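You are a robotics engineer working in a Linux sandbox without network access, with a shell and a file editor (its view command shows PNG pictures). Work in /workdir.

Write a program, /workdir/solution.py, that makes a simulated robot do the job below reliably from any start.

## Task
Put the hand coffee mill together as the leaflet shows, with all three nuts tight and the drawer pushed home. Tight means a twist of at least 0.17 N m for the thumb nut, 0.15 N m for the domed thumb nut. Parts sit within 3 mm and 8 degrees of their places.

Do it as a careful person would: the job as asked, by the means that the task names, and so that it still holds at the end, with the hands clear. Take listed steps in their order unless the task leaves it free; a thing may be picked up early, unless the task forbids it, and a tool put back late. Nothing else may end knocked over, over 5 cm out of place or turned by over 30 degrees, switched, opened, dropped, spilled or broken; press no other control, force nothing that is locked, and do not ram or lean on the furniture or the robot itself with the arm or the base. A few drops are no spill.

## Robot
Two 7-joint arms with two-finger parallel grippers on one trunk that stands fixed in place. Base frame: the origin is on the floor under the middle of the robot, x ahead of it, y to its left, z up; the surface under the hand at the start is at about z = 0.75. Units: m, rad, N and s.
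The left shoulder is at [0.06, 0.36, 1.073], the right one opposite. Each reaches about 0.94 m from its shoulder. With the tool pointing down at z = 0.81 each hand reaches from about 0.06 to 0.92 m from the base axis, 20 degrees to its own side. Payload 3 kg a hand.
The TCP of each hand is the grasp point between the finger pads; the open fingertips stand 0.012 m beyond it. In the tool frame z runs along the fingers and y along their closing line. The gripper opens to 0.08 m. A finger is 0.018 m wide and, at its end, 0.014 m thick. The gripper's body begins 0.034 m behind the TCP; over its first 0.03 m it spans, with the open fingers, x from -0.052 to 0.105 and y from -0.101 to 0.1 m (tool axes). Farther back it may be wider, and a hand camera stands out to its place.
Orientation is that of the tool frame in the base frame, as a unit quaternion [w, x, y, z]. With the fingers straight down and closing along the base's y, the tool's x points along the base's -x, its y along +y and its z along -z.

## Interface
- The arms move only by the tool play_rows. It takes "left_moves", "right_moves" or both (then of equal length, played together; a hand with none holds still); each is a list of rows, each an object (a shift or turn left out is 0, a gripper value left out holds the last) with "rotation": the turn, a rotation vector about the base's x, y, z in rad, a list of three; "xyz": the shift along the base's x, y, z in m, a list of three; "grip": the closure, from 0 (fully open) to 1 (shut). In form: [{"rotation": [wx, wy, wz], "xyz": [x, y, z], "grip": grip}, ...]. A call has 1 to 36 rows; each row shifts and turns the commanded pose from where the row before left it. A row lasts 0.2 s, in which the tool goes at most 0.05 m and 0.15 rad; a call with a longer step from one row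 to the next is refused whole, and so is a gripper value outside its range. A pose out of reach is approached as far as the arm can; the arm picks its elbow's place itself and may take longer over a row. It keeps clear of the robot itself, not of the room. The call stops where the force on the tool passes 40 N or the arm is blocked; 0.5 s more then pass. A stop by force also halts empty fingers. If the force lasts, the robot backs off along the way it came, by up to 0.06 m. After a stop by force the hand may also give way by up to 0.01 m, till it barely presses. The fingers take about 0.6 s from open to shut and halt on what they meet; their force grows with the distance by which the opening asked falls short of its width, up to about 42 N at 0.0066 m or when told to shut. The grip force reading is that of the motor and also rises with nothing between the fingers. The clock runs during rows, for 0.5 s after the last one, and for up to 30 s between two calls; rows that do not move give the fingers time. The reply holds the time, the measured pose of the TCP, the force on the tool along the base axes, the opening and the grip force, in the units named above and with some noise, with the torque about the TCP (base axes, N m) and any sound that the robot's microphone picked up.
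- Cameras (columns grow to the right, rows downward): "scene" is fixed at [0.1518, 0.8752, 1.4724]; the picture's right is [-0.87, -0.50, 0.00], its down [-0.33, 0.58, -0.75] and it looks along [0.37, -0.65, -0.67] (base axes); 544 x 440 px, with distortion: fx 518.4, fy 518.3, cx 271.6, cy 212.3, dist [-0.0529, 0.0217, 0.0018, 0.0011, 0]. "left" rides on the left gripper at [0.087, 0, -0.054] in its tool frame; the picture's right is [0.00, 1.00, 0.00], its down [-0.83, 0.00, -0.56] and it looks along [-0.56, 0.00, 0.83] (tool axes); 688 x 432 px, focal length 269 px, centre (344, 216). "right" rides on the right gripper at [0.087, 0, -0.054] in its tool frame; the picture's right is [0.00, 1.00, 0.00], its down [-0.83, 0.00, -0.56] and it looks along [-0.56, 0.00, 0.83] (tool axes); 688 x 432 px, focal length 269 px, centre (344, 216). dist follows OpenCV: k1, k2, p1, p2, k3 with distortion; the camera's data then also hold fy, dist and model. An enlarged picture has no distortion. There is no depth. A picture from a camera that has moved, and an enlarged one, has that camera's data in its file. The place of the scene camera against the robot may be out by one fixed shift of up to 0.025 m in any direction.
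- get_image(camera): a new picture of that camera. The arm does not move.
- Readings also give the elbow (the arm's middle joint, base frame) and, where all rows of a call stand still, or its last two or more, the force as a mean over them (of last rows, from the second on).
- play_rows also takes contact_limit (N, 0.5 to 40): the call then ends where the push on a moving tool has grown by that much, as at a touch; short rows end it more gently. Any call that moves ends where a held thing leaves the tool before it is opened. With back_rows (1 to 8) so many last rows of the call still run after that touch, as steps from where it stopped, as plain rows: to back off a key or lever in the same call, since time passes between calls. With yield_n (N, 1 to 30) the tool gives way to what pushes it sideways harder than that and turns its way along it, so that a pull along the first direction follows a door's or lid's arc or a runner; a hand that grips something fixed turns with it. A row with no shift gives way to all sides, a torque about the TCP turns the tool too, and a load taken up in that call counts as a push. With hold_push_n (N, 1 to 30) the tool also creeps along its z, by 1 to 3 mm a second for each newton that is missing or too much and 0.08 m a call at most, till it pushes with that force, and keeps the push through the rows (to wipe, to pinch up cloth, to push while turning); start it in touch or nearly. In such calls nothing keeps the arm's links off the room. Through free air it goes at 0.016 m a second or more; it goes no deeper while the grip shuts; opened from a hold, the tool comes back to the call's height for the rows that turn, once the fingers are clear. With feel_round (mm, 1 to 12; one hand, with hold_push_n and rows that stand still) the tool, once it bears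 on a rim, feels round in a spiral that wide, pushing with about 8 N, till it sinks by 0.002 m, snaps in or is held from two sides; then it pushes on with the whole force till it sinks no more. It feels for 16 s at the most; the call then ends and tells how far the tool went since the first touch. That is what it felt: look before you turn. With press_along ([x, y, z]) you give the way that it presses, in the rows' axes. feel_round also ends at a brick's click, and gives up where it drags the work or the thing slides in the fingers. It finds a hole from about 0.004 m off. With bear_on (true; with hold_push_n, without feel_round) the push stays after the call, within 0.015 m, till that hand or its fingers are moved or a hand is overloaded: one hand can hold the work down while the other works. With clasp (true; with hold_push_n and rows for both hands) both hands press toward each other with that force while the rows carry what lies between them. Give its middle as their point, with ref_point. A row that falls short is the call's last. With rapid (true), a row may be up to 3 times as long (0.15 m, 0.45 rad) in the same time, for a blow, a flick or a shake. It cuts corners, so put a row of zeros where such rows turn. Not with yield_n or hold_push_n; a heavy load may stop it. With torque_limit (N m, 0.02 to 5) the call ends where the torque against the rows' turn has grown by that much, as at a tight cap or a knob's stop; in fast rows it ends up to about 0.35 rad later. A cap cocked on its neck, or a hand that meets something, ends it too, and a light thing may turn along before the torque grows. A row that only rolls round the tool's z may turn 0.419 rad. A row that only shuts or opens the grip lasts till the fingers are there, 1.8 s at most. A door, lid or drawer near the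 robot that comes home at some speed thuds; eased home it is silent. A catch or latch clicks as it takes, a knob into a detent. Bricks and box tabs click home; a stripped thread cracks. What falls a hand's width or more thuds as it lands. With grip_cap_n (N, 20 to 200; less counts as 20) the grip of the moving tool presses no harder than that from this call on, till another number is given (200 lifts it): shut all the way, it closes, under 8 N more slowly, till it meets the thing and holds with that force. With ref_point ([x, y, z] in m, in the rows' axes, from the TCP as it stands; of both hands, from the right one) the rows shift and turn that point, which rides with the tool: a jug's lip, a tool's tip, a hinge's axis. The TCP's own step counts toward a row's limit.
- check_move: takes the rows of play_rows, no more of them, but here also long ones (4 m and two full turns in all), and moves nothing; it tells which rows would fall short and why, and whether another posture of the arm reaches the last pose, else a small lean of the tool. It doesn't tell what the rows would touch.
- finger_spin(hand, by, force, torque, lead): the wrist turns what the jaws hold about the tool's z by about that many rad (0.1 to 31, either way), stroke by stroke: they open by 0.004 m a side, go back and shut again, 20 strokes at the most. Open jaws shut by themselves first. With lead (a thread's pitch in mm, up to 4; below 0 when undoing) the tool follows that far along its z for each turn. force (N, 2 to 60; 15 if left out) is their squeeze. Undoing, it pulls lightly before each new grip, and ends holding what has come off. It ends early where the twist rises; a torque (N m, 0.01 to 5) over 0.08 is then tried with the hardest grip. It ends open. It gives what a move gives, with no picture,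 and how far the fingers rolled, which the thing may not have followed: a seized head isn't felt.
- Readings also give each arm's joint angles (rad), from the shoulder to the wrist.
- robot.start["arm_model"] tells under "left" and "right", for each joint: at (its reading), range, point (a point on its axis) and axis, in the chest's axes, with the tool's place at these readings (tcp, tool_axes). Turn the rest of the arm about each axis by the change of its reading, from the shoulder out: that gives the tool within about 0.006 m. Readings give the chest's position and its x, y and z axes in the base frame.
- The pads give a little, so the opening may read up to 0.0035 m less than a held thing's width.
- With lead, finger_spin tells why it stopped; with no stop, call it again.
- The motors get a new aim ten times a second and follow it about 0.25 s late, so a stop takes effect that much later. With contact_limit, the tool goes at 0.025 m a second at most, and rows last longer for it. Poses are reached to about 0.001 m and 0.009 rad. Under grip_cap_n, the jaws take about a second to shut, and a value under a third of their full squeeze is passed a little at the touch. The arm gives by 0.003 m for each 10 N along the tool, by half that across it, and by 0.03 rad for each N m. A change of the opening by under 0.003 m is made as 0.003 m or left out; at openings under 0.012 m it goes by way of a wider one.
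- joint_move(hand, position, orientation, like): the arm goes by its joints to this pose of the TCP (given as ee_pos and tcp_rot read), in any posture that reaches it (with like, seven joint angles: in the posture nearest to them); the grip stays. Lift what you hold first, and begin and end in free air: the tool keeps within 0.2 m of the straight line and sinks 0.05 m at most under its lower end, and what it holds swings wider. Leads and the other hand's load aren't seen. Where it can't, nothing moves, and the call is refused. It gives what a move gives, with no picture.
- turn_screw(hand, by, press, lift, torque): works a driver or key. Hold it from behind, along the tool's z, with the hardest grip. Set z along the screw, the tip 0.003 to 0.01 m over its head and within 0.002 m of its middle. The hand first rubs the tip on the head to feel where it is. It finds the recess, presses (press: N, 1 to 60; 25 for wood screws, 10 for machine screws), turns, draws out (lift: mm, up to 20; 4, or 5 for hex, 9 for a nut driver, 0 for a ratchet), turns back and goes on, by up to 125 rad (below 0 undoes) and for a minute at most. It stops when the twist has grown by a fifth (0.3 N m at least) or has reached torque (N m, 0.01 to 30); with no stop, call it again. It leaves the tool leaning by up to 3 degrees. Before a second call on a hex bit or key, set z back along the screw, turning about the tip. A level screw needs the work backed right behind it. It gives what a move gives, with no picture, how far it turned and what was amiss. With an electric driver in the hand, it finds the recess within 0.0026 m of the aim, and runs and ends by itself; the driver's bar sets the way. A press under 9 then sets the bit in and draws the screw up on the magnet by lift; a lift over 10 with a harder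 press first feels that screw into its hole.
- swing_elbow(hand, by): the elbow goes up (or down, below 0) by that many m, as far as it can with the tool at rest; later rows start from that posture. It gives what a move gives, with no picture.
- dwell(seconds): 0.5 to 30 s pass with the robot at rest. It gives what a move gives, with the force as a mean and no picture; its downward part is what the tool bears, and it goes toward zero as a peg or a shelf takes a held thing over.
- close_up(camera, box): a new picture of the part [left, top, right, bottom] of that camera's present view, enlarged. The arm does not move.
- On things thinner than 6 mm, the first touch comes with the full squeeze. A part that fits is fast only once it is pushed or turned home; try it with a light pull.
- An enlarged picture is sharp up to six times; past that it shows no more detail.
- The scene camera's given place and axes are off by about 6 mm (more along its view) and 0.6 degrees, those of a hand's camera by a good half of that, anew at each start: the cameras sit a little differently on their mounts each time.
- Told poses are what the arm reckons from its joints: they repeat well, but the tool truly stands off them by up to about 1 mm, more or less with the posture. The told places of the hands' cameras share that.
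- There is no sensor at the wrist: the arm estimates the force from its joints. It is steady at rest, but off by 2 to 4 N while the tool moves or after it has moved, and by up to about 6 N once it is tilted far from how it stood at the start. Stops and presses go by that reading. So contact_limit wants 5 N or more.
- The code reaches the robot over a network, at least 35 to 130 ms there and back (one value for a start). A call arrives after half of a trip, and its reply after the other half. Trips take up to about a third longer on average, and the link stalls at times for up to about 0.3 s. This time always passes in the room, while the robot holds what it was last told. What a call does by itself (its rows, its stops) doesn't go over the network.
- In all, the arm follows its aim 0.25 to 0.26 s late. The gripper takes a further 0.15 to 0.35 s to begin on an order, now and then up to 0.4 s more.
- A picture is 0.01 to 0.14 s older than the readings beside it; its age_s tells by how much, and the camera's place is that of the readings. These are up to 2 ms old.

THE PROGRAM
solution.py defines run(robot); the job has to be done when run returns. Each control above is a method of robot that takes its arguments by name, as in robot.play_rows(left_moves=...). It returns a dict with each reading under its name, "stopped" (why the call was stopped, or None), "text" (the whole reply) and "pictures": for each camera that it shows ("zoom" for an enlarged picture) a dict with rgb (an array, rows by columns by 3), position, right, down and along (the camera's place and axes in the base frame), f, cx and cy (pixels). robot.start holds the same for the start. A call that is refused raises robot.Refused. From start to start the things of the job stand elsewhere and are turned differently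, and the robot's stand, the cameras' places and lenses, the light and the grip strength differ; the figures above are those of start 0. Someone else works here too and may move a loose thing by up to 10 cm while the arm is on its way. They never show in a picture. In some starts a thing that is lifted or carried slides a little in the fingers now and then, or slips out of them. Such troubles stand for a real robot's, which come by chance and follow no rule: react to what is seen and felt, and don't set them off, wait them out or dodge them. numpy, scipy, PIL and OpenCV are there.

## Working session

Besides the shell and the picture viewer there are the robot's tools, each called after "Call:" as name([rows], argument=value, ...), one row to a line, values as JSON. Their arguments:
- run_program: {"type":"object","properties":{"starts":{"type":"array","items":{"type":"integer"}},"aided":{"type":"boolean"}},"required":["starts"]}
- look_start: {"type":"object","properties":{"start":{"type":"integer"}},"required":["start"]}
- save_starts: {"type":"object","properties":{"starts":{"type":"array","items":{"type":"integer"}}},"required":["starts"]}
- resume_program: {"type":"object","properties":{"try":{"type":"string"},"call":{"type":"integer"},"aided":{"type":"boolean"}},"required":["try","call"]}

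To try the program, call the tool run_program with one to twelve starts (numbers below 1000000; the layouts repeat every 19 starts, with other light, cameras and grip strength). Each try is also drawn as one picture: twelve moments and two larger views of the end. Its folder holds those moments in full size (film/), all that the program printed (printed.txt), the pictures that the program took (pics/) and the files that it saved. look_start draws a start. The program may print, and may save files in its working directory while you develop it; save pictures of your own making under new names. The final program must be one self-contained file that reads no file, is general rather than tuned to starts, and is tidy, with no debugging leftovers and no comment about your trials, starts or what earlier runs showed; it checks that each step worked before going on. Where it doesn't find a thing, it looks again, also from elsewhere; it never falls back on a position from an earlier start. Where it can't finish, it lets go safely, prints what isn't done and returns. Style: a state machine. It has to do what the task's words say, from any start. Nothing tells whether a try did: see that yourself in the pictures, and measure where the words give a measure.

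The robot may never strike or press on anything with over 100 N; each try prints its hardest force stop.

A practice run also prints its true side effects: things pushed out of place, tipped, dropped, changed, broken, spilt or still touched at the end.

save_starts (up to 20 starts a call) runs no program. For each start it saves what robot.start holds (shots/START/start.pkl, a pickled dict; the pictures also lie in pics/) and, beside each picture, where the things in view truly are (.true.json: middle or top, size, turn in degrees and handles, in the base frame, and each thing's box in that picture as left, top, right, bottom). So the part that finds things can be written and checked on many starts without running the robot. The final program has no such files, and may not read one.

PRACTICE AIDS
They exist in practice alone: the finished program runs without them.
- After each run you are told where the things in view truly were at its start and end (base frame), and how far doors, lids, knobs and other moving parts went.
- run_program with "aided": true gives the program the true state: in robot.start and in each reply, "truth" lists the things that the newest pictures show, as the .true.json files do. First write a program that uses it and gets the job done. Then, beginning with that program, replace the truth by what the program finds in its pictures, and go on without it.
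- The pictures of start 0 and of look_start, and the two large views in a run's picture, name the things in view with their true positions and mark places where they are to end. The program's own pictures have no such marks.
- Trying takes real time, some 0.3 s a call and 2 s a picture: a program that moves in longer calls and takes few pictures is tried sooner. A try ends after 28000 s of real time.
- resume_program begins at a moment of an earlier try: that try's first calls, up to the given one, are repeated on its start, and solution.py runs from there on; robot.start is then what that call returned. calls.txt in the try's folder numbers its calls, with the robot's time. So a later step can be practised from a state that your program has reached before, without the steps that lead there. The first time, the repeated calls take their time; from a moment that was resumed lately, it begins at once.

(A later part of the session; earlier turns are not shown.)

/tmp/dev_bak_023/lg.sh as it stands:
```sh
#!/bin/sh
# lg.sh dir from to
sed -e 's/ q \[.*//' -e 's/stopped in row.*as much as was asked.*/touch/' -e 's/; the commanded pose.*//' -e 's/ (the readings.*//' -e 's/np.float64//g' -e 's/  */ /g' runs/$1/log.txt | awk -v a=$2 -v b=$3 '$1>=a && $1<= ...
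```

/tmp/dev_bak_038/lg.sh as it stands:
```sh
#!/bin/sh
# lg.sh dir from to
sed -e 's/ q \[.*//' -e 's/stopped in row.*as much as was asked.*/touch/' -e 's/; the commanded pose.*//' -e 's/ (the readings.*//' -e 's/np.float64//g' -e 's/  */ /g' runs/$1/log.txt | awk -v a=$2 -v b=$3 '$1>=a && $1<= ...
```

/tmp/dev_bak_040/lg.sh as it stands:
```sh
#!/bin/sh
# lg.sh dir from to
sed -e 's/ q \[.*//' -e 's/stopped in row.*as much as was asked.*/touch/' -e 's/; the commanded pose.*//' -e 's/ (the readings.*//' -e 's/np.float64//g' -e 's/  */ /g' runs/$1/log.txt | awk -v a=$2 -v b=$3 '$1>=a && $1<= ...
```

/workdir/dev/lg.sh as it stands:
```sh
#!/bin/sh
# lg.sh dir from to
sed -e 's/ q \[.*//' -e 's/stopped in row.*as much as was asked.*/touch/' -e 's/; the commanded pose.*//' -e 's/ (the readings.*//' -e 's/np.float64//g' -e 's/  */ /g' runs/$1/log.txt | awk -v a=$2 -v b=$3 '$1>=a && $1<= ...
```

Call:
run_program(starts=[206,207], aided=true)

```text
start 206: the program ran to its end; ended at 1146 s after 460 calls; force stops 0; side effects: none; picture: runs/041_start206/film.png
truly, at the start (base frame, m): mill case middle [0.653, 0.303, 0.802], turned 76.0 degrees; burr spindle middle [0.355, 0.459, 0.808], turned -89.0 degrees; ring burr middle [0.497, 0.45, 0.765], turned 160.0 degrees; hopper middle [0.698, 0.569, 0.777], turned 93.0 degrees; thrust collar middle [0.567, 0.68, 0.754], turned -122.0 degrees; crank middle [0.475, 0.343, 0.769], turned 109.0 degrees; grounds drawer middle [0.453, 0.094, 0.771], turned 115.0 degrees; thumb nut middle [0.466, 0.243, 0.759], turned 15.0 degrees; thumb nut middle [0.364, 0.33, 0.759], turned -167.0 degrees; domed thumb nut middle [0.573, 0.139, 0.76], turned 171.0 degrees; vanilla syrup middle [0.578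, -0.115, 0.816], turned -84.0 degrees; mint syrup middle [0.508, -0.19, 0.816], turned -87.0 degrees
truly, at the end (base frame, m): mill case middle [0.593, 0.302, 0.802], turned -165.0 degrees; burr spindle middle [0.593, 0.303, 0.862], turned -119.0 degrees; ring burr middle [0.593, 0.302, 0.832], turned 15.0 degrees; hopper middle [0.593, 0.303, 0.864], turned 61.0 degrees; thrust collar middle [0.59, 0.364, 0.766], turned 178.0 degrees; crank middle [0.474, 0.342, 0.769], turned 110.0 degrees; grounds drawer middle [0.453, 0.094, 0.771], turned 115.0 degrees; thumb nut middle [0.552, 0.231, 0.856], turned -149.0 degrees; thumb nut middle [0.633, 0.374, 0.856], turned 37.0 degrees; domed thumb nut middle [0.573, 0.139, 0.76], turned 171.0 degrees; syrup stand middle [0.563, -0.38, 0.767], turned -90.0 degrees
ring burr: let go on purpose
hopper: let go on purpose
second thumb nut: let go on purpose
collar: let go on purpose
collar: the collar is nowhere to be seen
collar: the collar is nowhere to be seen
collar: the collar is nowhere to be seen
collar: the collar is nowhere to be seen
collar: the collar is nowhere to be seen
collar: the collar is nowhere to be seen
Not done: collar, crank, domed nut, drawer.

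start 207: the program ran to its end; ended at 1611 s after 638 calls; force stops 0; side effects: none; picture: runs/041_start207/film.png
truly, at the start (base frame, m): mill case middle [0.66, 0.402, 0.802], turned -85.0 degrees; burr spindle middle [0.681, 0.264, 0.808], turned -80.0 degrees; ring burr middle [0.409, 0.385, 0.765], turned -57.0 degrees; hopper middle [0.689, 0.669, 0.777], turned 157.0 degrees; thrust collar middle [0.542, 0.475, 0.754], turned 123.0 degrees; crank middle [0.723, 0.067, 0.769], turned -159.0 degrees; grounds drawer middle [0.554, 0.137, 0.771], turned -19.0 degrees; thumb nut middle [0.47, 0.31, 0.759], turned -105.0 degrees; thumb nut middle [0.318, 0.248, 0.759], turned -133.0 degrees; domed thumb nut middle [0.734, 0.141, 0.76], turned -67.0 degrees; vanilla syrup middle [0.578, -0.065, 0.816], turned -84.0 degrees; mint syrup middle [0.508, -0.14, 0.816], turned -87.0 degrees; cherry syrup middle [0.668, -0.145, 0.816], turned -98.0 degrees
truly, at the end (base frame, m): mill case middle [0.63, 0.371, 0.802], turned -55.0 degrees; burr spindle middle [0.63, 0.371, 0.862], turned -12.0 degrees; ring burr middle [0.63, 0.371, 0.832], turned -56.0 degrees; hopper middle [0.63, 0.371, 0.864], turned -177.0 degrees; thrust collar middle [0.576, 0.433, 0.762], turned -27.0 degrees; crank middle [0.723, 0.067, 0.769], turned -159.0 degrees; grounds drawer middle [0.554, 0.137, 0.771], turned -19.0 degrees; thumb nut middle [0.711, 0.357, 0.856], turned 80.0 degrees; thumb nut middle [0.55, 0.386, 0.856], turned 32.0 degrees; domed thumb nut middle [0.734, 0.141, 0.76], turned -67.0 degrees; dip pump middle [0.683, -0.505, 0.832], turned -90.0 degrees
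spindle: let go on purpose
ring burr: let go on purpose
hopper: let go on purpose
hopper: the case is not where it was seen
first thumb nut: let go on purpose
second thumb nut: let go on purpose
second thumb nut: the second thumb nut is nowhere to be seen
second thumb nut: the second thumb nut is nowhere to be seen
second thumb nut: the second thumb nut is nowhere to be seen
collar: let go on purpose
collar: no hand could take it as it lay
collar: no hand could take it as it lay
collar: no hand could take it as it lay
collar: no hand could take it as it lay
collar: no hand could take it as it lay
collar: no hand could take it as it lay
Not done: collar, crank, domed nut, drawer.
```

```bash
cd /workdir; grep -n "LET GO" runs/041_start206/log.txt runs/041_start207/log.txt; sh dev/lg.sh 041_start206 640 1150 220 | head -120
```

```text
runs/041_start206/log.txt:63: 260.9 c116    LET GO ring burr row 8 of 12 [568.5 338.5 938.8] y-173.0 t0.2
runs/041_start206/log.txt:99: 375.3 c162    LET GO hopper row 9 of 16 [639.3 424.3 937.4] y75.6 t0.1
runs/041_start206/log.txt:161: 564.8 c257    LET GO second thumb nut row 4 of 12 [471.0 347.1 850.2] y0.0 t0.2
runs/041_start206/log.txt:212: 690.2 c327    LET GO collar row 15 of 18 [590.5 329.1 938.8] y-69.4 t0.4
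runs/041_start207/log.txt:42: 151.2 c78    LET GO spindle row 4 of 10 [682.1 263.8 849.0] y-0.2 t0.4
runs/041_start207/log.txt:82: 230.1 c127    LET GO ring burr row 10 of 14 [586.0 374.1 938.0] y124.3 t0.2
runs/041_start207/log.txt:135: 435.0 c208    LET GO hopper row 10 of 17 [651.3 469.7 857.5] y165.8 t0.2
runs/041_start207/log.txt:216: 685.4 c328    LET GO first thumb nut row 5 of 9 [594.5 265.2 851.0] y-7.2 t0.5
runs/041_start207/log.txt:250: 760.1 c371    LET GO second thumb nut row 14 of 18 [522.4 369.5 873.4] y110.3 t0.3
runs/041_start207/log.txt:316:1241.2 c543    LET GO collar row 6 of 11 [597.4 409.4 923.2] y-34.6 t0.3
 642.1 c293 make_out d059 second thumb nut met 0.80 ev 283 [370.0 549.1 749.2] y-0.0 t2.6 -> [363.9 554.5 754.5] y95.6 t49.0
 642.1 c293 PLAN second thumb nut
 642.1 c293 move left second thumb nut at [363.9 554.5 754.5] y95.6 t49.0 h-0.8>-2.9 lean 0.00>-0.86 fit cpu 2.6
 642.1 c293 GRASP second thumb nut
 651.2 c295 fit d060 match second met 0.83 d [-0.6 0.6 1.3] [-0.2 -0.3 -0.1] [363.3 555.1 755.7] y95.7 t48.7
 653.8 c297 feel short -0.1 F [0.4, 0.9, 1.3] side [-0.1 0.3 -0.1]
 657.5 c301 grip 23.8 33.9
 658.5 c303 fit d061 match second met 0.72 d [-0.4 -0.4 -0.2] [ 1.5 1.1 -0.4] [362.8 554.5 775.9] y94.5 t50.5
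 658.5 c303 CARRY second thumb nut
 665.9 c305 call swing_elbow 1.2s None 
 665.9 c305 SEAT second thumb nut
 665.9 c306 fit d062 match second met 0.75 d [-0.8 0.2 0.2] [0.1 0.1 0. ] rel [-58.1 -57.6 109.2] y150.0 t0.3
 665.9 c307 fit d063 sight_case case met 0.84 d [ 1.9 -0.4 0.3] [-0.1 -0. 0.8] [594.0 302.0 749.9] y-163.8 t0.1
 670.0 c311 feel short -0.1 F [-0.5, 1.3, 0.9] side [-0.3 0.2 -0.1]
 671.2 c312 grip 33.8 0.1
 673.1 c314 CHECK second thumb nut
 673.1 c315 fit d064 sight_case case met 0.82 d [-1.6 0.3 0.1] [-0.1 0.1 -0.6] [592.4 302.3 750.0] y-164.4 t0.1
 673.1 c316 fit d065 match second met 0.84 d [-0.1 0.3 -0.1] [ 0.6 -1.4 0. ] rel [-58.1 -58.4 96.8] y149.7 t1.5
 673.1 c316 PLAN second thumb nut
 673.1 c316 PLAN second thumb nut
 673.1 c316 move left collar at [565.9 680.0 748.7] y0.0 t0.0 h-1.8>-3.1 lean 0.00>-0.00 fit cpu 0.5
 673.1 c316 GRASP collar
 678.1 c318 fit d066 match collar met 0.80 d [ 0. -0.3 1.5] [-0. 0. -0.] [566.0 679.7 750.2] y-0.0 t0.0
 680.7 c320 feel short 0.8 F [1.2, 0.8, 1.1] side [-0.1 0.7 0.8]
 684.8 c324 grip 30.4 33.7
 685.9 c326 fit d067 match collar met 0.82 d [-0.6 -0.1 -0.2] [-0.2 0.1 0. ] [565.2 679.3 770.7] y-0.0 t0.2
 685.9 c326 CARRY collar
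 690.2 c327 LET GO collar row 15 of 18 [590.5 329.1 938.8] y-69.4 t0.4
 690.2 c327 travel: let go on purpose from [566.1 679.4 783.8] y74.8 t179.7 h-1.84 [-0.47, 0.61, -0.09, 2.01, 0.09, 0.52, -2.46] to [592.9 301.7 938.1] y0.4 t179.6 h-3.14 now [590.9 328.4 951.9] y5.4 t179.9
 690.2 c327 SETBACK let go on purpose
 690.2 c327 RECOVER collar
 690.2 c327 PLAN collar
 690.2 c327 FIND collar
 711.0 c337 fit d068 sight_case case met 0.90 d [-0.2 0.2 -0.4] [-0. 0. -0.3] [592.2 302.5 749.6] y-164.7 t0.1
 720.3 c339 call swing_elbow 1.5s None 
 726.1 c342 spot collar 0.04 [761.6 426.0 766.1] y77.2 t90.0 | 0.02 [428.1 422.2 749.3] y-0.0 t0.0 | 0.02 [470.6 401.1 766.0] y-176.0 t90.0 tint [[0.51, -0.51], [0.5, -0.44]]
 773.8 c354 spot collar 0.03 [679.1 540.5 766.5] y-90.8 t90.0 | 0.02 [482.4 433.9 767.5] y-89.7 t90.0 | 0.02 [715.2 613.2 764.8] y-95.8 t90.0 tint [[0.42, -0.55], [0.41, -0.5]]
 773.8 c354 SETBACK the collar is nowhere to be seen
 773.8 c354 RECOVER collar
 773.8 c354 PLAN collar
 773.8 c354 FIND collar
 827.0 c366 spot collar 0.02 [716.2 425.3 747.2] y0.0 t0.0 | 0.02 [673.7 543.1 767.4] y-89.8 t90.1 | 0.02 [554.7 671.5 746.4] y0.0 t0.0 tint [[0.46, -0.55], [0.47, -0.56]]
 827.0 c366 SETBACK the collar is nowhere to be seen
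 827.0 c366 RECOVER collar
 827.0 c366 PLAN collar
 827.0 c366 FIND collar
 881.8 c378 spot collar 0.02 [673.9 546.8 767.7] y-90.1 t90.0 | 0.02 [512.5 468.1 748.4] y0.0 t0.0 | 0.01 [681.8 533.4 763.3] y-90.3 t90.1 tint [[0.39, -0.49], [0.39, -0.5]]
 881.8 c378 SETBACK the collar is nowhere to be seen
 881.8 c378 RECOVER collar
 881.8 c378 PLAN collar
 881.8 c378 SURVEY collar
 952.3 c414 spot case 0.29 [592.0 301.7 749.5] y15.3 t0.1 | 0.16 [600.1 271.6 749.7] y105.0 t0.1 | 0.14 [586.5 321.7 750.0] y15.4 t0.0 tint [[0.36, -0.39], [0.39, -0.48]]
 952.3 c414 orient [592.0 301.7 749.5] y-164.7 t0.0 tops [0.55, 0.52] fronts [87, -2, -13, -24]
 981.1 c422 calib left [-0.16 1.01 -1.29] [-0.0014 0.0026 -0.0018] met 0.69 [592.1 302.2 749.5] y-164.8 t0.1
 981.1 c422 orient [592.1 302.2 749.5] y-164.8 t0.1 tops [0.69, 0.59] fronts [131, -15, 7, -2]
 981.1 c422 spot collar 0.04 [752.3 426.8 747.4] y0.0 t0.0 | 0.03 [425.9 423.6 747.1] y-0.0 t0.0 | 0.00 [666.5 450.5 751.2] y0.0 t0.0 tint [[0.45, -0.59], [0.48, -0.54]]
 981.1 c422 spot bottle 0.26 [506.3 -192.9 745.8] y1.2 t0.0 | 0.22 [576.4 -116.2 746.2] y9.1 t0.0 | 0.21 [667.0 -200.0 745.7] y84.2 t0.1 | 0.15 [667.2 -195.0 746.3] y80.4 t0.1 | 0.09 [793.3 506.1 745.2] y-2.7 t0.1 tint [
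 981.1 c422 spot collar 0.04 [752.3 426.8 747.4] y0.0 t0.0 | 0.03 [425.9 423.6 747.1] y-0.0 t0.0 | 0.00 [666.5 450.5 751.2] y0.0 t0.0 tint [[0.45, -0.59], [0.48, -0.54]]
 981.1 c422 PLAN collar
 981.1 c422 FIND collar
1021.7 c434 spot collar 0.04 [679.2 541.5 765.6] y-89.2 t90.0 | 0.02 [679.0 559.7 766.5] y-89.5 t90.0 | 0.02 [483.5 429.9 766.4] y-92.1 t90.0 tint [[0.39, -0.5], [0.38, -0.5]]
1021.7 c434 SETBACK the collar is nowhere to be seen
1021.7 c434 RECOVER collar
1021.7 c434 PLAN collar
1021.7 c434 FIND collar
1063.4 c446 spot collar 0.02 [673.8 534.8 766.8] y-87.3 t90.1 | 0.02 [494.9 460.5 766.8] y-88.0 t90.0 | 0.02 [682.7 543.5 765.5] y-91.2 t90.1 tint [[0.4, -0.53], [0.4, -0.5]]
1063.4 c446 SETBACK the collar is nowhere to be seen
1063.4 c446 RECOVER collar
1063.4 c446 PLAN collar
1063.4 c446 FIND collar
1113.4 c458 spot collar 0.02 [691.9 505.2 766.6] y-92.7 t90.0 | 0.02 [673.7 543.9 767.5] y-89.4 t90.1 | 0.02 [715.8 425.4 746.3] y0.0 t0.0 tint [[0.39, -0.55], [0.43, -0.59]]
1113.4 c458 SETBACK the collar is nowhere to be seen
1113.4 c458 RECOVER collar
1113.4 c458 PLAN collar
1113.4 c458 LEAVE collar
1145.8 c460 call swing_elbow 1.3s None 
1145.8 c460 END cpu 507
```

View /workdir/runs/041_start206/film.png

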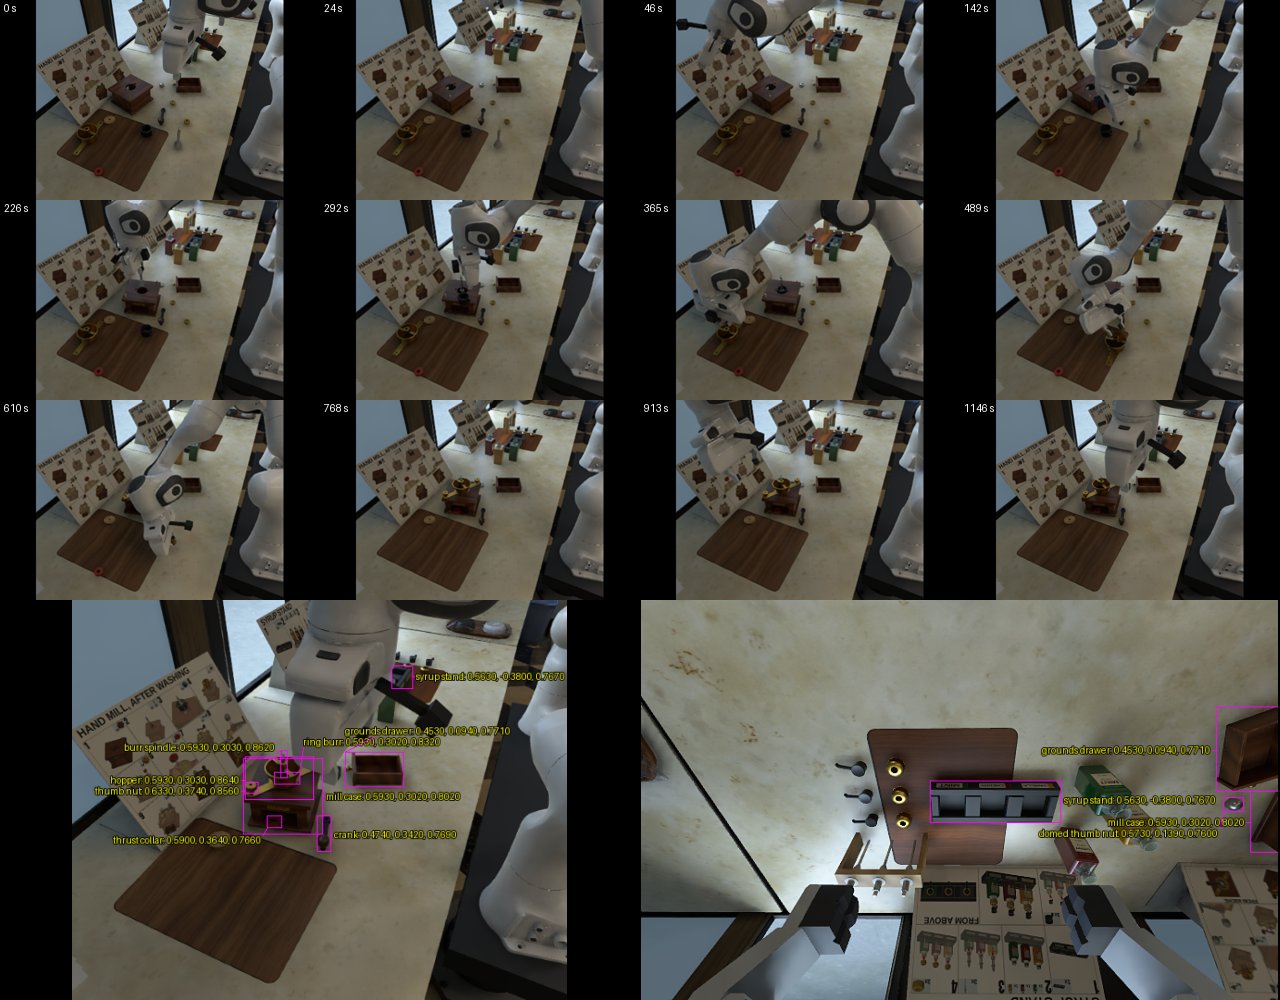

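```bash
cd /workdir && sh dev/lg.sh 041_start207 755 1620 200 | head -130
```

```text
 756.0 c370 fit d081 match second met 0.73 d [-0.4 -0.6 0.1] [0.1 0.1 0. ] [317.4 246.5 770.3] y0.1 t0.1
 756.0 c370 CARRY second thumb nut
 760.1 c371 LET GO second thumb nut row 14 of 18 [522.4 369.5 873.4] y110.3 t0.3
 760.1 c371 travel: let go on purpose from [318.7 247.1 791.7] y164.9 t148.3 h-0.26 [0.08, 0.21, 0.28, 2.7, 0.0, 0.79, 0.1] to [548.4 385.8 880.1] y-70.3 t148.3 h1.92 now [521.4 370.6 894.8] y-84.9 t1
 760.1 c371 SETBACK let go on purpose
 760.1 c371 RECOVER second thumb nut
 760.1 c371 PLAN second thumb nut
 760.1 c371 FIND second thumb nut
 767.2 c375 make_out d082 second thumb nut met 0.30 ev 36 [522.4 369.5 750.0] y110.3 t0.3 -> [548.7 337.3 764.1] y116.9 t82.9
 789.3 c384 fit d083 sight_case case met 0.83 d [0.4 0.2 0.4] [-0.1 -0. 0. ] [630.9 370.8 750.1] y-55.1 t0.1
 802.2 c388 spot second thumb nut 0.10 [683.3 510.9 755.0] y131.0 t53.8 | 0.09 [545.4 579.3 762.0] y-89.9 t90.0 | 0.07 [674.4 509.6 761.7] y159.4 t90.0 tint [[0.17, -0.25], [0.25, -0.36]]
 850.9 c400 spot second thumb nut 0.49 [294.7 497.4 750.2] y0.0 t0.0 | 0.37 [294.4 507.1 755.3] y3.4 t53.7 | 0.28 [286.6 503.1 754.7] y54.3 t53.7 tint [[0.23, -0.58], [0.21, -0.57]]
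 891.3 c404 make_out d084 second thumb nut met 0.33 ev 46 [563.6 390.6 862.1] y-17.1 t104.8 -> [561.8 475.6 766.3] y4.3 t91.6
 902.6 c408 make_out d085 second thumb nut met 0.31 ev 60 [573.7 336.4 853.7] y19.2 t76.8 -> [562.9 356.8 841.7] y155.8 t59.2
 902.6 c408 SETBACK the second thumb nut is nowhere to be seen
 902.6 c408 RECOVER second thumb nut
 902.6 c408 PLAN second thumb nut
 902.6 c408 FIND second thumb nut
 929.6 c420 spot second thumb nut 0.47 [294.6 497.1 749.8] y0.0 t0.0 | 0.29 [290.0 505.8 754.9] y28.8 t53.7 | 0.28 [284.8 498.6 754.4] y80.6 t53.7 tint [[0.21, -0.6], [0.12, -0.59]]
 970.0 c424 make_out d086 second thumb nut met 0.55 ev 58 [576.6 358.5 838.1] y33.3 t48.7 -> [573.2 432.8 764.6] y-144.8 t78.8
 981.0 c428 make_out d087 second thumb nut met 0.31 ev 24 [573.2 432.8 764.6] y-144.8 t78.8 -> [573.9 409.7 769.1] y95.4 t120.4
 991.4 c432 make_out d088 second thumb nut met 0.00 ev 0 [566.2 335.4 838.1] y-106.4 t51.5 -> [591.5 379.9 769.6] y-55.3 t118.9
 991.4 c432 SETBACK the second thumb nut is nowhere to be seen
 991.4 c432 RECOVER second thumb nut
 991.4 c432 PLAN second thumb nut
 991.4 c432 FIND second thumb nut
1015.5 c444 spot second thumb nut 0.50 [295.1 496.3 751.3] y0.0 t0.0 | 0.34 [294.4 506.1 756.4] y5.2 t53.7 | 0.29 [286.9 502.1 755.9] y53.8 t53.7 tint [[0.19, -0.6], [0.24, -0.57]]
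1046.8 c448 make_out d089 second thumb nut met 0.46 ev 68 [700.0 479.6 760.6] y158.0 t75.7 -> [771.9 390.8 754.7] y101.1 t48.4
1058.2 c452 make_out d090 second thumb nut met 0.44 ev 70 [771.9 390.8 754.7] y101.1 t48.4 -> [767.8 396.6 757.5] y-64.7 t65.6
1070.4 c456 make_out d091 second thumb nut met 0.47 ev 59 [712.7 445.7 764.2] y-9.5 t99.7 -> [783.8 519.4 763.9] y154.6 t114.0
1083.0 c460 make_out d092 second thumb nut met 0.42 ev 95 [783.8 519.4 763.9] y154.6 t114.0 -> [748.2 531.3 759.4] y-136.6 t69.4
1096.2 c464 make_out d093 second thumb nut met 0.36 ev 43 [614.7 479.7 760.1] y163.5 t83.5 -> [611.0 447.2 768.6] y-53.3 t127.4
1096.2 c464 SETBACK the second thumb nut is nowhere to be seen
1096.2 c464 RECOVER second thumb nut
1096.2 c464 PLAN second thumb nut
1096.2 c464 SURVEY second thumb nut
1144.5 c500 spot case 0.24 [631.0 371.0 750.1] y124.9 t0.1 | 0.22 [631.1 371.0 750.1] y34.8 t0.1 | 0.08 [841.2 312.0 748.9] y0.1 t0.1 tint [[0.32, -0.13], [0.36, -0.25]]
1144.5 c500 orient [631.0 371.0 750.1] y-55.1 t0.0 tops [0.49, 0.44] fronts [77, -16, -7, -26]
1177.8 c508 calib left [-2.69 -0.35 -4.44] [ 0.0001 -0.0026 0.0006] met 0.61 [630.9 370.7 749.6] y-55.2 t0.0
1177.8 c508 orient [630.9 370.7 749.6] y-55.2 t0.0 tops [0.61, 0.52] fronts [127, -4, 5, -16]
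1177.8 c508 spot second thumb nut 0.46 [294.5 496.4 750.0] y0.0 t0.0 | 0.10 [665.6 501.8 750.7] y-0.0 t0.0 | 0.08 [605.9 -89.3 750.6] y0.0 t0.0 tint [[0.18, -0.65], [0.2, -0.63]]
1177.8 c508 spot bottle 0.23 [577.7 -66.4 746.3] y7.5 t0.1 | 0.23 [577.9 -66.7 746.1] y8.5 t0.0 | 0.22 [668.6 -146.4 746.5] y79.9 t0.0 | 0.22 [668.6 -150.1 745.4] y-5.2 t0.0 | 0.19 [507.7 -140.2 746.3
1177.8 c508 PLAN second thumb nut
1177.8 c508 move left second thumb nut at [294.5 496.4 750.0] y0.0 t0.0 h0.8>1.9 lean 0.55>0.55 fit cpu 2.1
1177.8 c508 GRASP second thumb nut
1200.6 c510 call joint_move 4.8s None 
1203.9 c512 fit d094 match second met 0.78 d [0.5 0.5 0.2] [ 0. -0. 0.] [295.0 497.0 750.2] y0.0 t0.0
1206.6 c514 feel short -0.7 F [-1.5, 2.4, 3.2] side [ 0.1 0.3 -0.7]
1210.3 c518 grip 23.7 28.0
1211.4 c520 fit d095 match second met 0.73 d [-0.7 -0.3 0.1] [ 0.1 0.2 -0. ] [294.7 496.7 770.2] y0.0 t0.2
1211.4 c520 CARRY second thumb nut
1214.9 c521 SEAT second thumb nut
1214.9 c522 fit d096 match second met 0.76 d [-0.3 -0.1 0.4] [-0.1 0.1 -0. ] rel [-57.5 -59.7 109.3] y120.1 t0.2
1214.9 c523 fit d097 sight_case case met 0.84 d [ 0.1 -0.3 0.8] [ 0. -0. -0.1] [631.0 370.4 750.5] y-55.2 t0.0
1219.1 c527 feel short 0.4 F [0.1, -2.3, 2.3] side [ 0. -0.3 0.4]
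1220.3 c528 grip 33.7 0.1
1222.2 c530 CHECK second thumb nut
1222.2 c531 fit d098 sight_case case met 0.80 d [ 0.4 0.1 -0.4] [ 0. -0. 0.1] [631.4 370.5 750.1] y-55.1 t0.0
1222.2 c532 fit d099 match second met 0.76 d [ 0. -0.3 0.2] [-0.1 0.1 0. ] rel [-57.9 -58.2 97.5] y120.1 t0.1
1222.2 c532 PLAN second thumb nut
1222.2 c532 PLAN second thumb nut
1222.2 c532 move left collar at [542.1 474.1 749.8] y0.0 t0.0 h-0.8>-1.7 lean -0.30>-0.30 fit cpu 1.1
1222.2 c532 GRASP collar
1230.5 c534 fit d100 match collar met 0.88 d [0.3 0.8 0.5] [ 0. -0. -0.] rel [-136.6 -13.4 0.2] y55.1 t0.0
1233.4 c536 feel short -0.2 F [0.3, 1.0, -0.1] side [ 0.2 0.1 -0.2]
1237.7 c540 grip 30.4 27.8
1238.7 c542 fit d101 match collar met 0.86 d [-0.2 -0.6 0.6] [ 0. -0.1 -0. ] rel [-136.2 -13.1 20.5] y55.1 t0.1
1238.7 c542 CARRY collar
1241.2 c543 LET GO collar row 6 of 11 [597.4 409.4 923.2] y-34.6 t0.3
1241.2 c543 travel: let go on purpose from [542.6 475.4 784.8] y135.0 t162.7 h-0.78 [-0.68, 0.46, 0.43, 2.44, 0.52, 0.16, -1.6] to [631.8 371.0 939.3] y79.9 t162.7 h-1.75 now [597.6 409.9 937.4] y100.
1241.2 c543 SETBACK let go on purpose
1241.2 c543 RECOVER collar
1241.2 c543 PLAN collar
1241.2 c543 FIND collar
1246.0 c547 make_out d102 collar met 0.65 ev 279 [597.4 409.4 750.1] y-34.6 t0.3 -> [575.5 434.5 764.9] y90.4 t151.1
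1256.7 c551 make_out d103 collar met 0.84 ev 363 [575.5 434.5 764.9] y90.4 t151.1 -> [575.5 434.3 765.3] y-176.6 t147.3
1256.7 c551 PLAN collar
1256.7 c551 SHOVE collar
1256.7 c551 SETBACK no hand could take it as it lay
1256.7 c551 RECOVER collar
1256.7 c551 PLAN collar
1256.7 c551 FIND collar
1292.7 c555 make_out d104 collar met 0.72 ev 311 [575.5 434.3 765.3] y-176.6 t147.3 -> [575.5 434.6 764.8] y-157.5 t147.3
1302.9 c559 make_out d105 collar met 0.84 ev 370 [575.5 434.6 764.8] y-157.5 t147.3 -> [575.3 434.1 765.6] y-162.5 t147.3
1302.9 c559 PLAN collar
1302.9 c559 SHOVE collar
1302.9 c559 SETBACK no hand could take it as it lay
1302.9 c559 RECOVER collar
1302.9 c559 PLAN collar
1302.9 c559 FIND collar
1338.5 c563 make_out d106 collar met 0.68 ev 287 [575.3 434.1 765.6] y-162.5 t147.3 -> [575.7 434.2 764.5] y-162.2 t147.1
1349.0 c567 make_out d107 collar met 0.78 ev 332 [575.7 434.2 764.5] y-162.2 t147.1 -> [578.2 431.0 758.3] y50.9 t32.3
1349.0 c567 PLAN collar
1349.0 c567 SHOVE collar
1349.0 c567 SETBACK no hand could take it as it lay
1349.0 c567 RECOVER collar
1349.0 c567 PLAN collar
1349.0 c567 SURVEY collar
1407.3 c587 call swing_elbow 1.3s None 
1423.2 c604 spot case 0.26 [631.1 371.0 750.3] y124.8 t0.1 | 0.25 [631.0 371.0 750.2] y34.9 t0.1 | 0.03 [695.1 405.6 750.7] y92.1 t0.1 tint [[0.31, -0.1], [0.39, -0.25]]
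1423.2 c604 orient [631.1 371.0 750.3] y-55.2 t0.0 tops [0.52, 0.49] fronts [79, -31, -14, -30]
1453.0 c612 calib left [-2.95 0.69 -4.35] [ 0.0015 -0.0022 0.0001] met 0.63 [631.1 370.7 750.3] y-55.1 t0.0
1453.0 c612 orient [631.1 370.7 750.3] y-55.1 t0.0 tops [0.63, 0.54] fronts [133, -20, -6, -21]
1453.0 c612 spot collar 0.02 [427.3 473.4 748.4] y-0.0 t0.0 | 0.01 [793.6 520.8 753.0] y-0.0 t0.0 | 0.01 [668.1 501.9 751.3] y0.0 t0.0 tint [[0.26, -0.23], [0.26, -0.24]]
1453.0 c612 spot bottle 0.25 [668.7 -148.8 746.6] y-5.8 t0.1 | 0.21 [578.2 -65.7 746.6] y7.5 t0.1 | 0.20 [508.4 -139.5 747.1] y4.2 t0.0 | 0.19 [669.0 -144.6 746.6] y80.0 t0.1 | 0.10 [794.7 544.5 745.4
1453.0 c612 spot collar 0.02 [427.3 473.4 748.4] y-0.0 t0.0 | 0.01 [793.6 520.8 753.0] y-0.0 t0.0 | 0.01 [668.1 501.9 751.3] y0.0 t0.0 tint [[0.26, -0.23], [0.26, -0.24]]
1453.0 c612 PLAN collar
1453.0 c612 FIND collar
1475.1 c616 make_out d108 collar met 0.67 ev 274 [578.2 431.0 758.3] y50.9 t32.3 -> [577.8 430.4 760.1] y50.4 t33.7
1485.4 c620 make_out d109 collar met 0.79 ev 337 [577.8 430.4 760.1] y50.4 t33.7 -> [578.0 430.4 759.5] y51.1 t32.8
1485.4 c620 PLAN collar
1485.4 c620 SHOVE collar
1485.4 c620 SETBACK no hand could take it as it lay
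1485.4 c620 RECOVER collar
1485.4 c620 PLAN collar
1485.4 c620 FIND collar
1521.0 c624 make_out d110 collar met 0.68 ev 276 [578.0 430.4 759.5] y51.1 t32.8 -> [575.3 434.0 766.2] y146.4 t146.6
1529.8 c628 make_out d111 collar met 0.67 ev 269 [575.3 434.0 766.2] y146.4 t146.6 -> [576.1 433.8 765.5] y145.9 t148.0
1529.8 c628 PLAN collar
1529.8 c628 SHOVE collar
1529.8 c628 SETBACK no hand could take it as it lay
1529.8 c628 RECOVER collar
1529.8 c628 PLAN collar
1529.8 c628 FIND collar
1565.5 c632 make_out d112 collar met 0.68 ev 283 [576.1 433.8 765.5] y145.9 t148.0 -> [575.5 434.2 766.0] y-160.2 t146.7
1575.6 c636 make_out d113 collar met 0.82 ev 354 [575.5 434.2 766.0] y-160.2 t146.7 -> [575.4 434.1 766.4] y-163.5 t147.1
1575.6 c636 PLAN collar
1575.6 c636 SHOVE collar
1575.6 c636 SETBACK no hand could take it as it lay
1575.6 c636 RECOVER collar
```

```bash
cd /workdir && cat dev/f_plan.py | head -330
```

```text
# --------------------------------------------------------------------------- planning

LEANS = (0, 0.3, -0.3, 0.55, -0.45, 0.8)
HOVER = 45 * MM             # how far over a grasp the hand stops to look
RUN_UP = 12 * MM            # how far before the drawer's knob it begins its push
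OUTLOOK = 90 * MM           # how far over that place it has both the drawer and the case in view
RISE, CLEAR = 20 * MM, 30 * MM      # how far it rises with a part that it has taken, and from one that it has let go
SKIM = 1.2 * MM             # how near the fingertips go to what a part lies on
LEAST_ROOM, AMPLE_ROOM = 3 * MM, 15 * MM
CAUTIONS = (1, 0.5, 0.2)    # the shares of these margins that are tried in turn
TO_TAKE, TO_LET_GO = 13 * MM, 9 * MM        # how much wider than a part the fingers open
SCREW_OPENING = 33 * MM
DRAWER_LANE = np.array([[(-48, -234, 5), (48, -64, 60)]]) * MM
FAIR_SWEEP, LEAST_SWEEP = 0.85, 0.3         # of one stroke on a nut, rad
# How the case may wander on the table while the nuts are tightened.
DRIFTS = [np.r_[6 * MM * shift, 0.07 * side * Z] for shift, side in ((X, 1), (-Y, 1), (Y, -1), (-X, -1))]
STAND_OFF = 0.1             # from how far the second hand comes in to stop the crank
KNOB_ROOM = 0.5             # and how far round the mill from the crank's knob it has to do so, rad

# A hand's hold on a part: the tool's pose in the part's axes, and the width between the fingers.
Hold = namedtuple("Hold", "arm part grip width")
# A part's way from a hold to a goal, which is its entry on the mill or else a place on the table.
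Move = namedtuple("Move", "hold goal fitting")


def first(findings):
    return next(filter(None, findings), None)


def lowest(shape, frame):
    return (shape.cloud @ frame[2, :3]).min() + frame[2, 3]


def grasps(part, frame, fitting):
    """The grips on a part that lies at a frame, as (cost, grip, width), the cheapest first."""
    found, floor = [], lowest(part.shape, frame) + SKIM
    for number, pinch in enumerate(part.pinches):
        if fitting and not pinch.fits:
            continue
        if pinch.closings is not None:
            closings = [frame[:3, :3] @ closing for closing in pinch.closings]
        elif abs(frame[2, 2]) > 0.95:
            closings = [frame[:3, :3] @ level(2 * math.pi * k / ROUND) for k in range(ROUND)]
        else:
            closings = [side * unit(np.cross(frame[:3, 2], Z)) for side in (-1, 1)]
        x, y, z = carry(frame, np.array(pinch.centre) * MM)
        for closing, lean, deeper in product(closings, LEANS, (0, 4)):
            tip = z - (pinch.depth + deeper) * MM
            if abs(closing[2]) < 0.3 and not (deeper and (tip < floor - 2 * MM or frame[2, 2] > 0.95)):
                tool = stance((x, y, max(tip, floor) + tip_drop(lean)), math.atan2(-closing[0], closing[1]), lean)
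                found.append(((12 * abs(lean) + 0.5 * number) * MM, inverse(frame) @ tool, pinch.width * MM))
    return sorted(found, key=lambda entry: entry[0])


def rough_grasps(part, frame):
    """Grips from any side on whatever of a part lies between the pads; they only serve to get it out of a corner."""
    cloud = carry(frame, part.shape.cloud)
    x, y, z = cloud.mean(0)
    for lean, k in product(LEANS, range(ROUND)):
        tool = stance((x, y, max(z - 6 * MM, cloud[:, 2].min() + SKIM) + tip_drop(lean)), 2 * math.pi * k / ROUND, lean)
        inside = carry(inverse(tool), cloud)
        across = inside[((inside > FINGER[0, 0]) & (inside < FINGER[0, 1]))[:, ::2].all(1), 1]
        if len(across) and np.ptp(across) < SPAN - TO_LET_GO:
            grip = inverse(frame) @ tool @ pose(Y * (across.min() + across.max()) / 2)
            yield (12 * abs(lean) + 20) * MM + 0.3 * np.ptp(across), grip, np.ptp(across)


def straddles(part, frame, tool, width):
    """Whether the open hand can come down over a part and close on nothing but the place meant."""
    cloud = carry(inverse(tool) @ frame, part.shape.cloud)
    return (gap_to_boxes(cloud, finger_boxes(width + 1.5 * MM), MM) > 0
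            and gap_to_boxes(cloud, HULL, 4 * MM) > 2.5 * MM
            and all(gap_to_boxes(cloud - tool[2, :3] * rise, finger_boxes(min(width + TO_TAKE, SPAN)), MM) > 0.3 * MM
                    for rise in (0, 10 * MM, 25 * MM)))


def toppled(shape, rotation, axis):
    """How a shape that is let go in this orientation comes to lie, rolling about a level axis; None if in doubt."""
    angles = np.radians(np.arange(-120, 121, 2))
    ups = np.array([rotation.T @ turn(-axis * angle) @ Z for angle in angles])
    heights = -((shape.cloud - shape.cloud.mean(0)) @ ups.T).min(0)
    ends = []
    for i in (len(angles) // 2 - 2, len(angles) // 2 + 2):
        while 0 < i < len(angles) - 1 and min(heights[i - 1], heights[i + 1]) < heights[i]:
            i += 1 if heights[i + 1] < heights[i - 1] else -1
        ends.append(angles[i])
    return turn(axis * ends[0]) @ rotation if abs(ends[0] - ends[1]) < 0.05 else None


def covered(points, cloud, margin):
    """Which points lie beside a cloud, seen from above, and not much higher than it."""
    near = cKDTree(cloud[:, :2]).query(points[:, :2], distance_upper_bound=margin)[0] < margin
    return near & (points[:, 2] < cloud[:, 2].max() + 0.06)


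def longest_run(flags):
    """The start and the length of the longest run of true flags round a circle."""
    best = (0, 0)
    for start in range(len(flags)):
        length = next((k for k in range(len(flags)) if not flags[(start + k) % len(flags)]), len(flags))
        best = max(best, (length, start))
    return best[::-1]


class Bench:
    """What is known of the table top, and the ways that the arms can take over it."""

    def __init__(self, left, right):
        self.left, self.right = self.arms = left, right
        self.parts = mill_parts()
        self.case, self.spindle, self.ring, self.hopper, *self.nuts, self.collar, self.crank, self.dome, self.drawer = \
            self.parts
        self.bottles = []
        self.fixed = np.zeros((0, 3))       # everything on the table that is no part of the mill
        self.cruise = 0                     # the least height of a way, raised when a hand has met something unseen
        self.kept_side = math.nan           # the side of the mill that the crank's knob has to leave free
        self.caution = 1                    # see CAUTIONS

    def other(self, arm):
        return self.right if arm is self.left else self.left

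    def safest(self, search):
        """The first thing that a search comes up with, under ever smaller margins; None if there is none."""
        for self.caution in CAUTIONS:
            found = first(search())
            if found:
                return found
        self.caution = 1
        return None

    def bulk(self, part, frame):
        """A cloud over a part. Under the mounted crank it reaches down, as no hand can get past it to go there."""
        cloud = carry(frame, part.shape.cloud)
        drops = (0.04, 0.08) if part is self.crank and frame[2, 3] > TABLE + 0.14 else ()
        return np.vstack([cloud, *(cloud[::3] - Z * drop for drop in drops)])

    def cloud(self, *without):
        there = (part for part in self.parts if part.frame is not None and part not in without)
        return np.vstack([self.fixed, *(self.bulk(part, part.frame) for part in there)])

    def seen(self):
        return [part for part in self.parts + self.bottles if part.known]

    def loose(self):
        return [part for part in self.parts if part.known and not part.mounted and part is not self.case]

    def raise_skyline(self, points):
        """Takes those points of a relief for fixed things that lie on no known part."""
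        for part in self.seen():
            points = points[~covered(points, part.cloud, 20 * MM)]
        bottles = (carry(bottle.frame, bottle.shape.cloud * (1.2, 1.2, 1.03)) for bottle in self.bottles)
        self.fixed = np.vstack([skyline(points), *bottles])

    def note(self, part, frame):
        """Takes note of where a part lies; what was taken for a fixed thing there is that part."""
        if part is self.case:
            self.place_case(frame)
        part.frame, part.known = frame, True
        self.fixed = self.fixed[~covered(self.fixed, part.cloud, 12 * MM)]

    def clear_round(self, part):
        """Forgets the low fixed things that seem to hem a part in: the skyline is coarse, and fingers feel their way."""
        self.fixed = self.fixed[~covered(self.fixed, part.cloud, 35 * MM) | (self.fixed[:, 2] > TABLE + 0.045)]

    def place_case(self, frame):
        for part in self.parts:
            if part.mounted:
                part.frame = frame @ inverse(self.case.frame) @ part.frame
        self.case.frame = frame

    def entries(self, part):
        """The poses, all alike, in which a part can enter the mill."""
        entry, count = self.case.frame @ part.entry, part.symmetry
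        if part is self.crank:
            entry, count = pose(entry[:3, 3], yaw=yaw_of(self.spindle.frame)), 4
        return [entry @ pose(yaw=2 * math.pi * k / count) for k in range(count)]

    def nearest_entry(self, part):
        return min(self.entries(part), key=lambda entry: np.linalg.norm(turn_between(part.frame, entry)))

    def way(self, part):
        return self.case.frame[:3, :3] @ part.way

    def home(self, part):
        """The pose of a part that has been screwed or pushed on from its entry."""
        return shifted(self.case.frame @ part.entry, -self.way(part) * part.rest_of_way * MM)

    def on_way(self, part, frame):
        """The upright pose on a part's way into the mill that is nearest to a frame."""
        place, way = inverse(self.case.frame) @ frame, np.array(part.way)
        position = part.entry[:3, 3] + way * ((place - part.entry)[:3, 3] @ way)
        return self.case.frame @ pose(position, yaw=yaw_of(place))

    def admit(self, part):
        """Counts a part as mounted if it was seen at its entry or on its way home from there, and tells whether so."""
        place = inverse(self.case.frame) @ part.frame
        off, way = place[:3, 3] - part.entry[:3, 3], np.array(part.way)
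        beside, short = (9 * MM, 50 * MM) if part is self.drawer else (3 * MM, part.slack + 1 * MM)
        part.mounted = bool(part.known and np.linalg.norm(np.cross(off, way)) < beside and tilt_of(place) < 0.2
                            and -(part.rest_of_way + 3) * MM < off @ way < short)
        if part.mounted:
            part.done = not part.rest_of_way
            part.frame = shifted(self.on_way(part, part.frame), -self.way(part) * (off @ way if part.done else 0))
        return part.mounted

    # ---- taking and placing

    def ease(self, arm, tools, opening, cloud):
        """A score for the room and the reach of an arm along these tool poses; None if it lacks either."""
        gap, hand = room(tools[0], opening, cloud), carry(tools[0], [0 * Z, WRIST[1]])
        others = (self.other(arm).parking[:3, 3], self.other(arm).pivots[0])
        if gap < self.caution * LEAST_ROOM or cKDTree(hand[:, :2]).query(np.array(others)[:, :2])[0].min() < 0.27:
            return None
        slack = 0.6
        for tool in tools:
            joints = arm.solve(tool)
            if joints is None or arm.forearm_room(joints, cloud) < self.caution * AMPLE_ROOM:
                return None
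            slack = min(slack, arm.slack(joints))
        lane = (tool for a, b in zip(tools, tools[1:]) for tool in between(a, b, stride=0.016))
        if any(room(tool, opening, cloud) < self.caution * LEAST_ROOM for tool in lane):
            return None
        return min(gap, AMPLE_ROOM) + 10 * MM * slack

    def taking(self, hold, frame, cloud):
        tool = frame @ hold.grip
        tried = any(apart(tool, other) < 5 * MM and np.allclose(tool, other, atol=0.2) for other in hold.part.spoilt)
        if tried or not straddles(hold.part, frame, tool, hold.width):
            return None
        return self.ease(hold.arm, [tool, shifted(tool, Z * HOVER)], min(hold.width + TO_TAKE, SPAN), cloud)

    def holds(self, arms, part, cloud, anyhow=False):
        """The holds in which these arms can take a part where it lies, each with its score."""
        grips = [*grasps(part, part.frame, False), *(rough_grasps(part, part.frame) if anyhow else ())]
        for arm, (cost, grip, width) in product(arms, grips):
            hold = Hold(arm, part, grip, width)
            ease = self.taking(hold, part.frame, cloud)
            if ease is not None:
                yield hold, ease - cost

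    def landing(self, hold, cloud, scores):
        """The best entry for a held part, with its score; scores keeps what was worked out before."""
        back, best = self.way(hold.part) * hold.part.gates[0] * MM, (None, None)
        for entry in self.entries(hold.part):
            tool = entry @ hold.grip
            if tool[2, 2] > -0.1 or hold.part is self.crank and abs(wrap(yaw_of(entry) - self.kept_side)) < KNOB_ROOM + 0.1:
                continue
            key = (hold.arm.side, *np.round(tool[:3] * [30, 30, 30, 1000]).astype(int).flat)
            if key not in scores:
                tools = [shifted(tool, way) for way in (0 * Z, Z * CLEAR, back + Z * CLEAR, back)]
                scores[key] = self.ease(hold.arm, tools, hold.width + TO_LET_GO, cloud)
            if scores[key] is not None and (best[0] is None or scores[key] > best[0]):
                best = scores[key], entry
        return best

    def direct(self, arm, part, frame, scores, any_will_do=False):
        """The best move that takes a part from a frame straight onto the mill, if there is one."""
        cloud, best = self.cloud(part), (-math.inf, None)
        for cost, grip, width in grasps(part, frame, True):
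            if 2 * (AMPLE_ROOM + 6 * MM) - cost <= best[0] or (any_will_do and best[1]):
                break
            hold = Hold(arm, part, grip, width)
            there, entry = self.landing(hold, cloud, scores)
            here = None if there is None else self.taking(hold, frame, cloud)
            if here is not None:
                swing = abs(wrap(heading_of(entry @ grip) - heading_of(frame @ grip)))
                best = max(best, (here + there - cost - 0.3 * MM * swing, Move(hold, entry, True)), key=lambda e: e[0])
        return best[1]

    def free_spots(self, near, cloud):
        """A few places on the table, well apart, with much room about them and not far from a point."""
        grid = np.array(list(product(np.arange(0.38, 0.72, 0.02), np.arange(-0.1, 0.66, 0.02))))
        gaps = cKDTree(cloud[:, :2]).query(grid)[0]
        spots = []
        for i in np.argsort(0.12 * np.linalg.norm(grid - near[:2], axis=1) - np.minimum(gaps, 0.16)):
            if len(spots) < 4 and all(np.linalg.norm(grid[i] - spot) > 0.09 for spot in spots):
                spots.append(grid[i])
        return spots

    @staticmethod
    def lay_down(hold):
        """The lean at which a held part is best put on the table, and how it then comes to lie at heading 0."""
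        shape, up, best = hold.part.shape, hold.grip[2, :3], (math.inf, None, None)
        for lean in (math.atan2(up[0], -up[2]), *np.arange(-0.59, 1.2, 0.07)):
            tool = stance((0, 0, 0), 0, lean)
            frame = tool @ inverse(hold.grip)
            drop = max(lowest(shape, frame) - underside(tool), 0)
            lying = toppled(shape, frame[:3, :3], Y) if drop < 12 * MM and abs(lean) < 1.2 else None
            if lying is not None:
                tilt = math.acos(np.clip(abs(lying[2, 2]) if hold.part.reversible else lying[2, 2], -1, 1))
                fall = np.linalg.norm(turn_between(frame, lying))
                cost = tilt + 0.4 * fall + 3 * max(fall - 0.7, 0) + drop / (20 * MM) + 0.6 * max(abs(lean) - 0.9, 0)
                best = min(best, (cost, lean, lying), key=lambda entry: entry[0])
        return best

    def set_downs(self, hold, spots, cloud, heading):
        """Places on the table for a held part, as (its pose when let go, its pose at rest)."""
        _, lean, lying = self.lay_down(hold)
        shape = hold.part.shape
        for spot, swing in product(spots if lean is not None else (), sorted(np.arange(-6, 6) * math.pi / 6, key=abs)):
            poses = []
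            for frame in (stance((0, 0, 0), 0, lean) @ inverse(hold.grip), pose(rotation=lying)):
                frame = pose(yaw=heading + swing) @ frame
                poses.append(shifted(frame, [*spot - hold.part.middle(frame)[:2], TABLE - lowest(shape, frame)]))
            poses[0] = shifted(poses[0], Z * max(TABLE - underside(poses[0] @ hold.grip), 0))
            tool = poses[0] @ hold.grip
            if (gap_to_boxes(carry(inverse(poses[0]), cloud), shape.bounds[None]) > AMPLE_ROOM
                    and self.ease(hold.arm, [tool, shifted(tool, Z * HOVER)], hold.width + TO_LET_GO, cloud)):
                yield poses

    def staged(self, arm, part, suits):
        """A move that puts a part on the table in a pose that suits a test, and as upright as it can."""
        cloud = self.cloud(part)
        holds = sorted(self.holds([arm], part, cloud), key=lambda entry: 0.15 * self.lay_down(entry[0])[0] - entry[1])
        spots = self.free_spots(part.middle(), cloud)
        for hold, _ in holds[:6]:
            for goal, lying in islice(self.set_downs(hold, spots, cloud, heading_of(part.frame @ hold.grip)), 16):
                if suits(lying):
                    return Move(hold, goal, False)
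        return None

    def rights(self, hold):
        """Whether a part can be put down from a hold a good deal more upright than it lies."""
        lying = self.lay_down(hold)[2]
        return lying is not None and tilt_of(lying) < tilt_of(hold.part.frame) - 0.5

    def aside(self, part, *spared):
        """A move that takes a loose part to a free place, away from the spared clouds too."""
```

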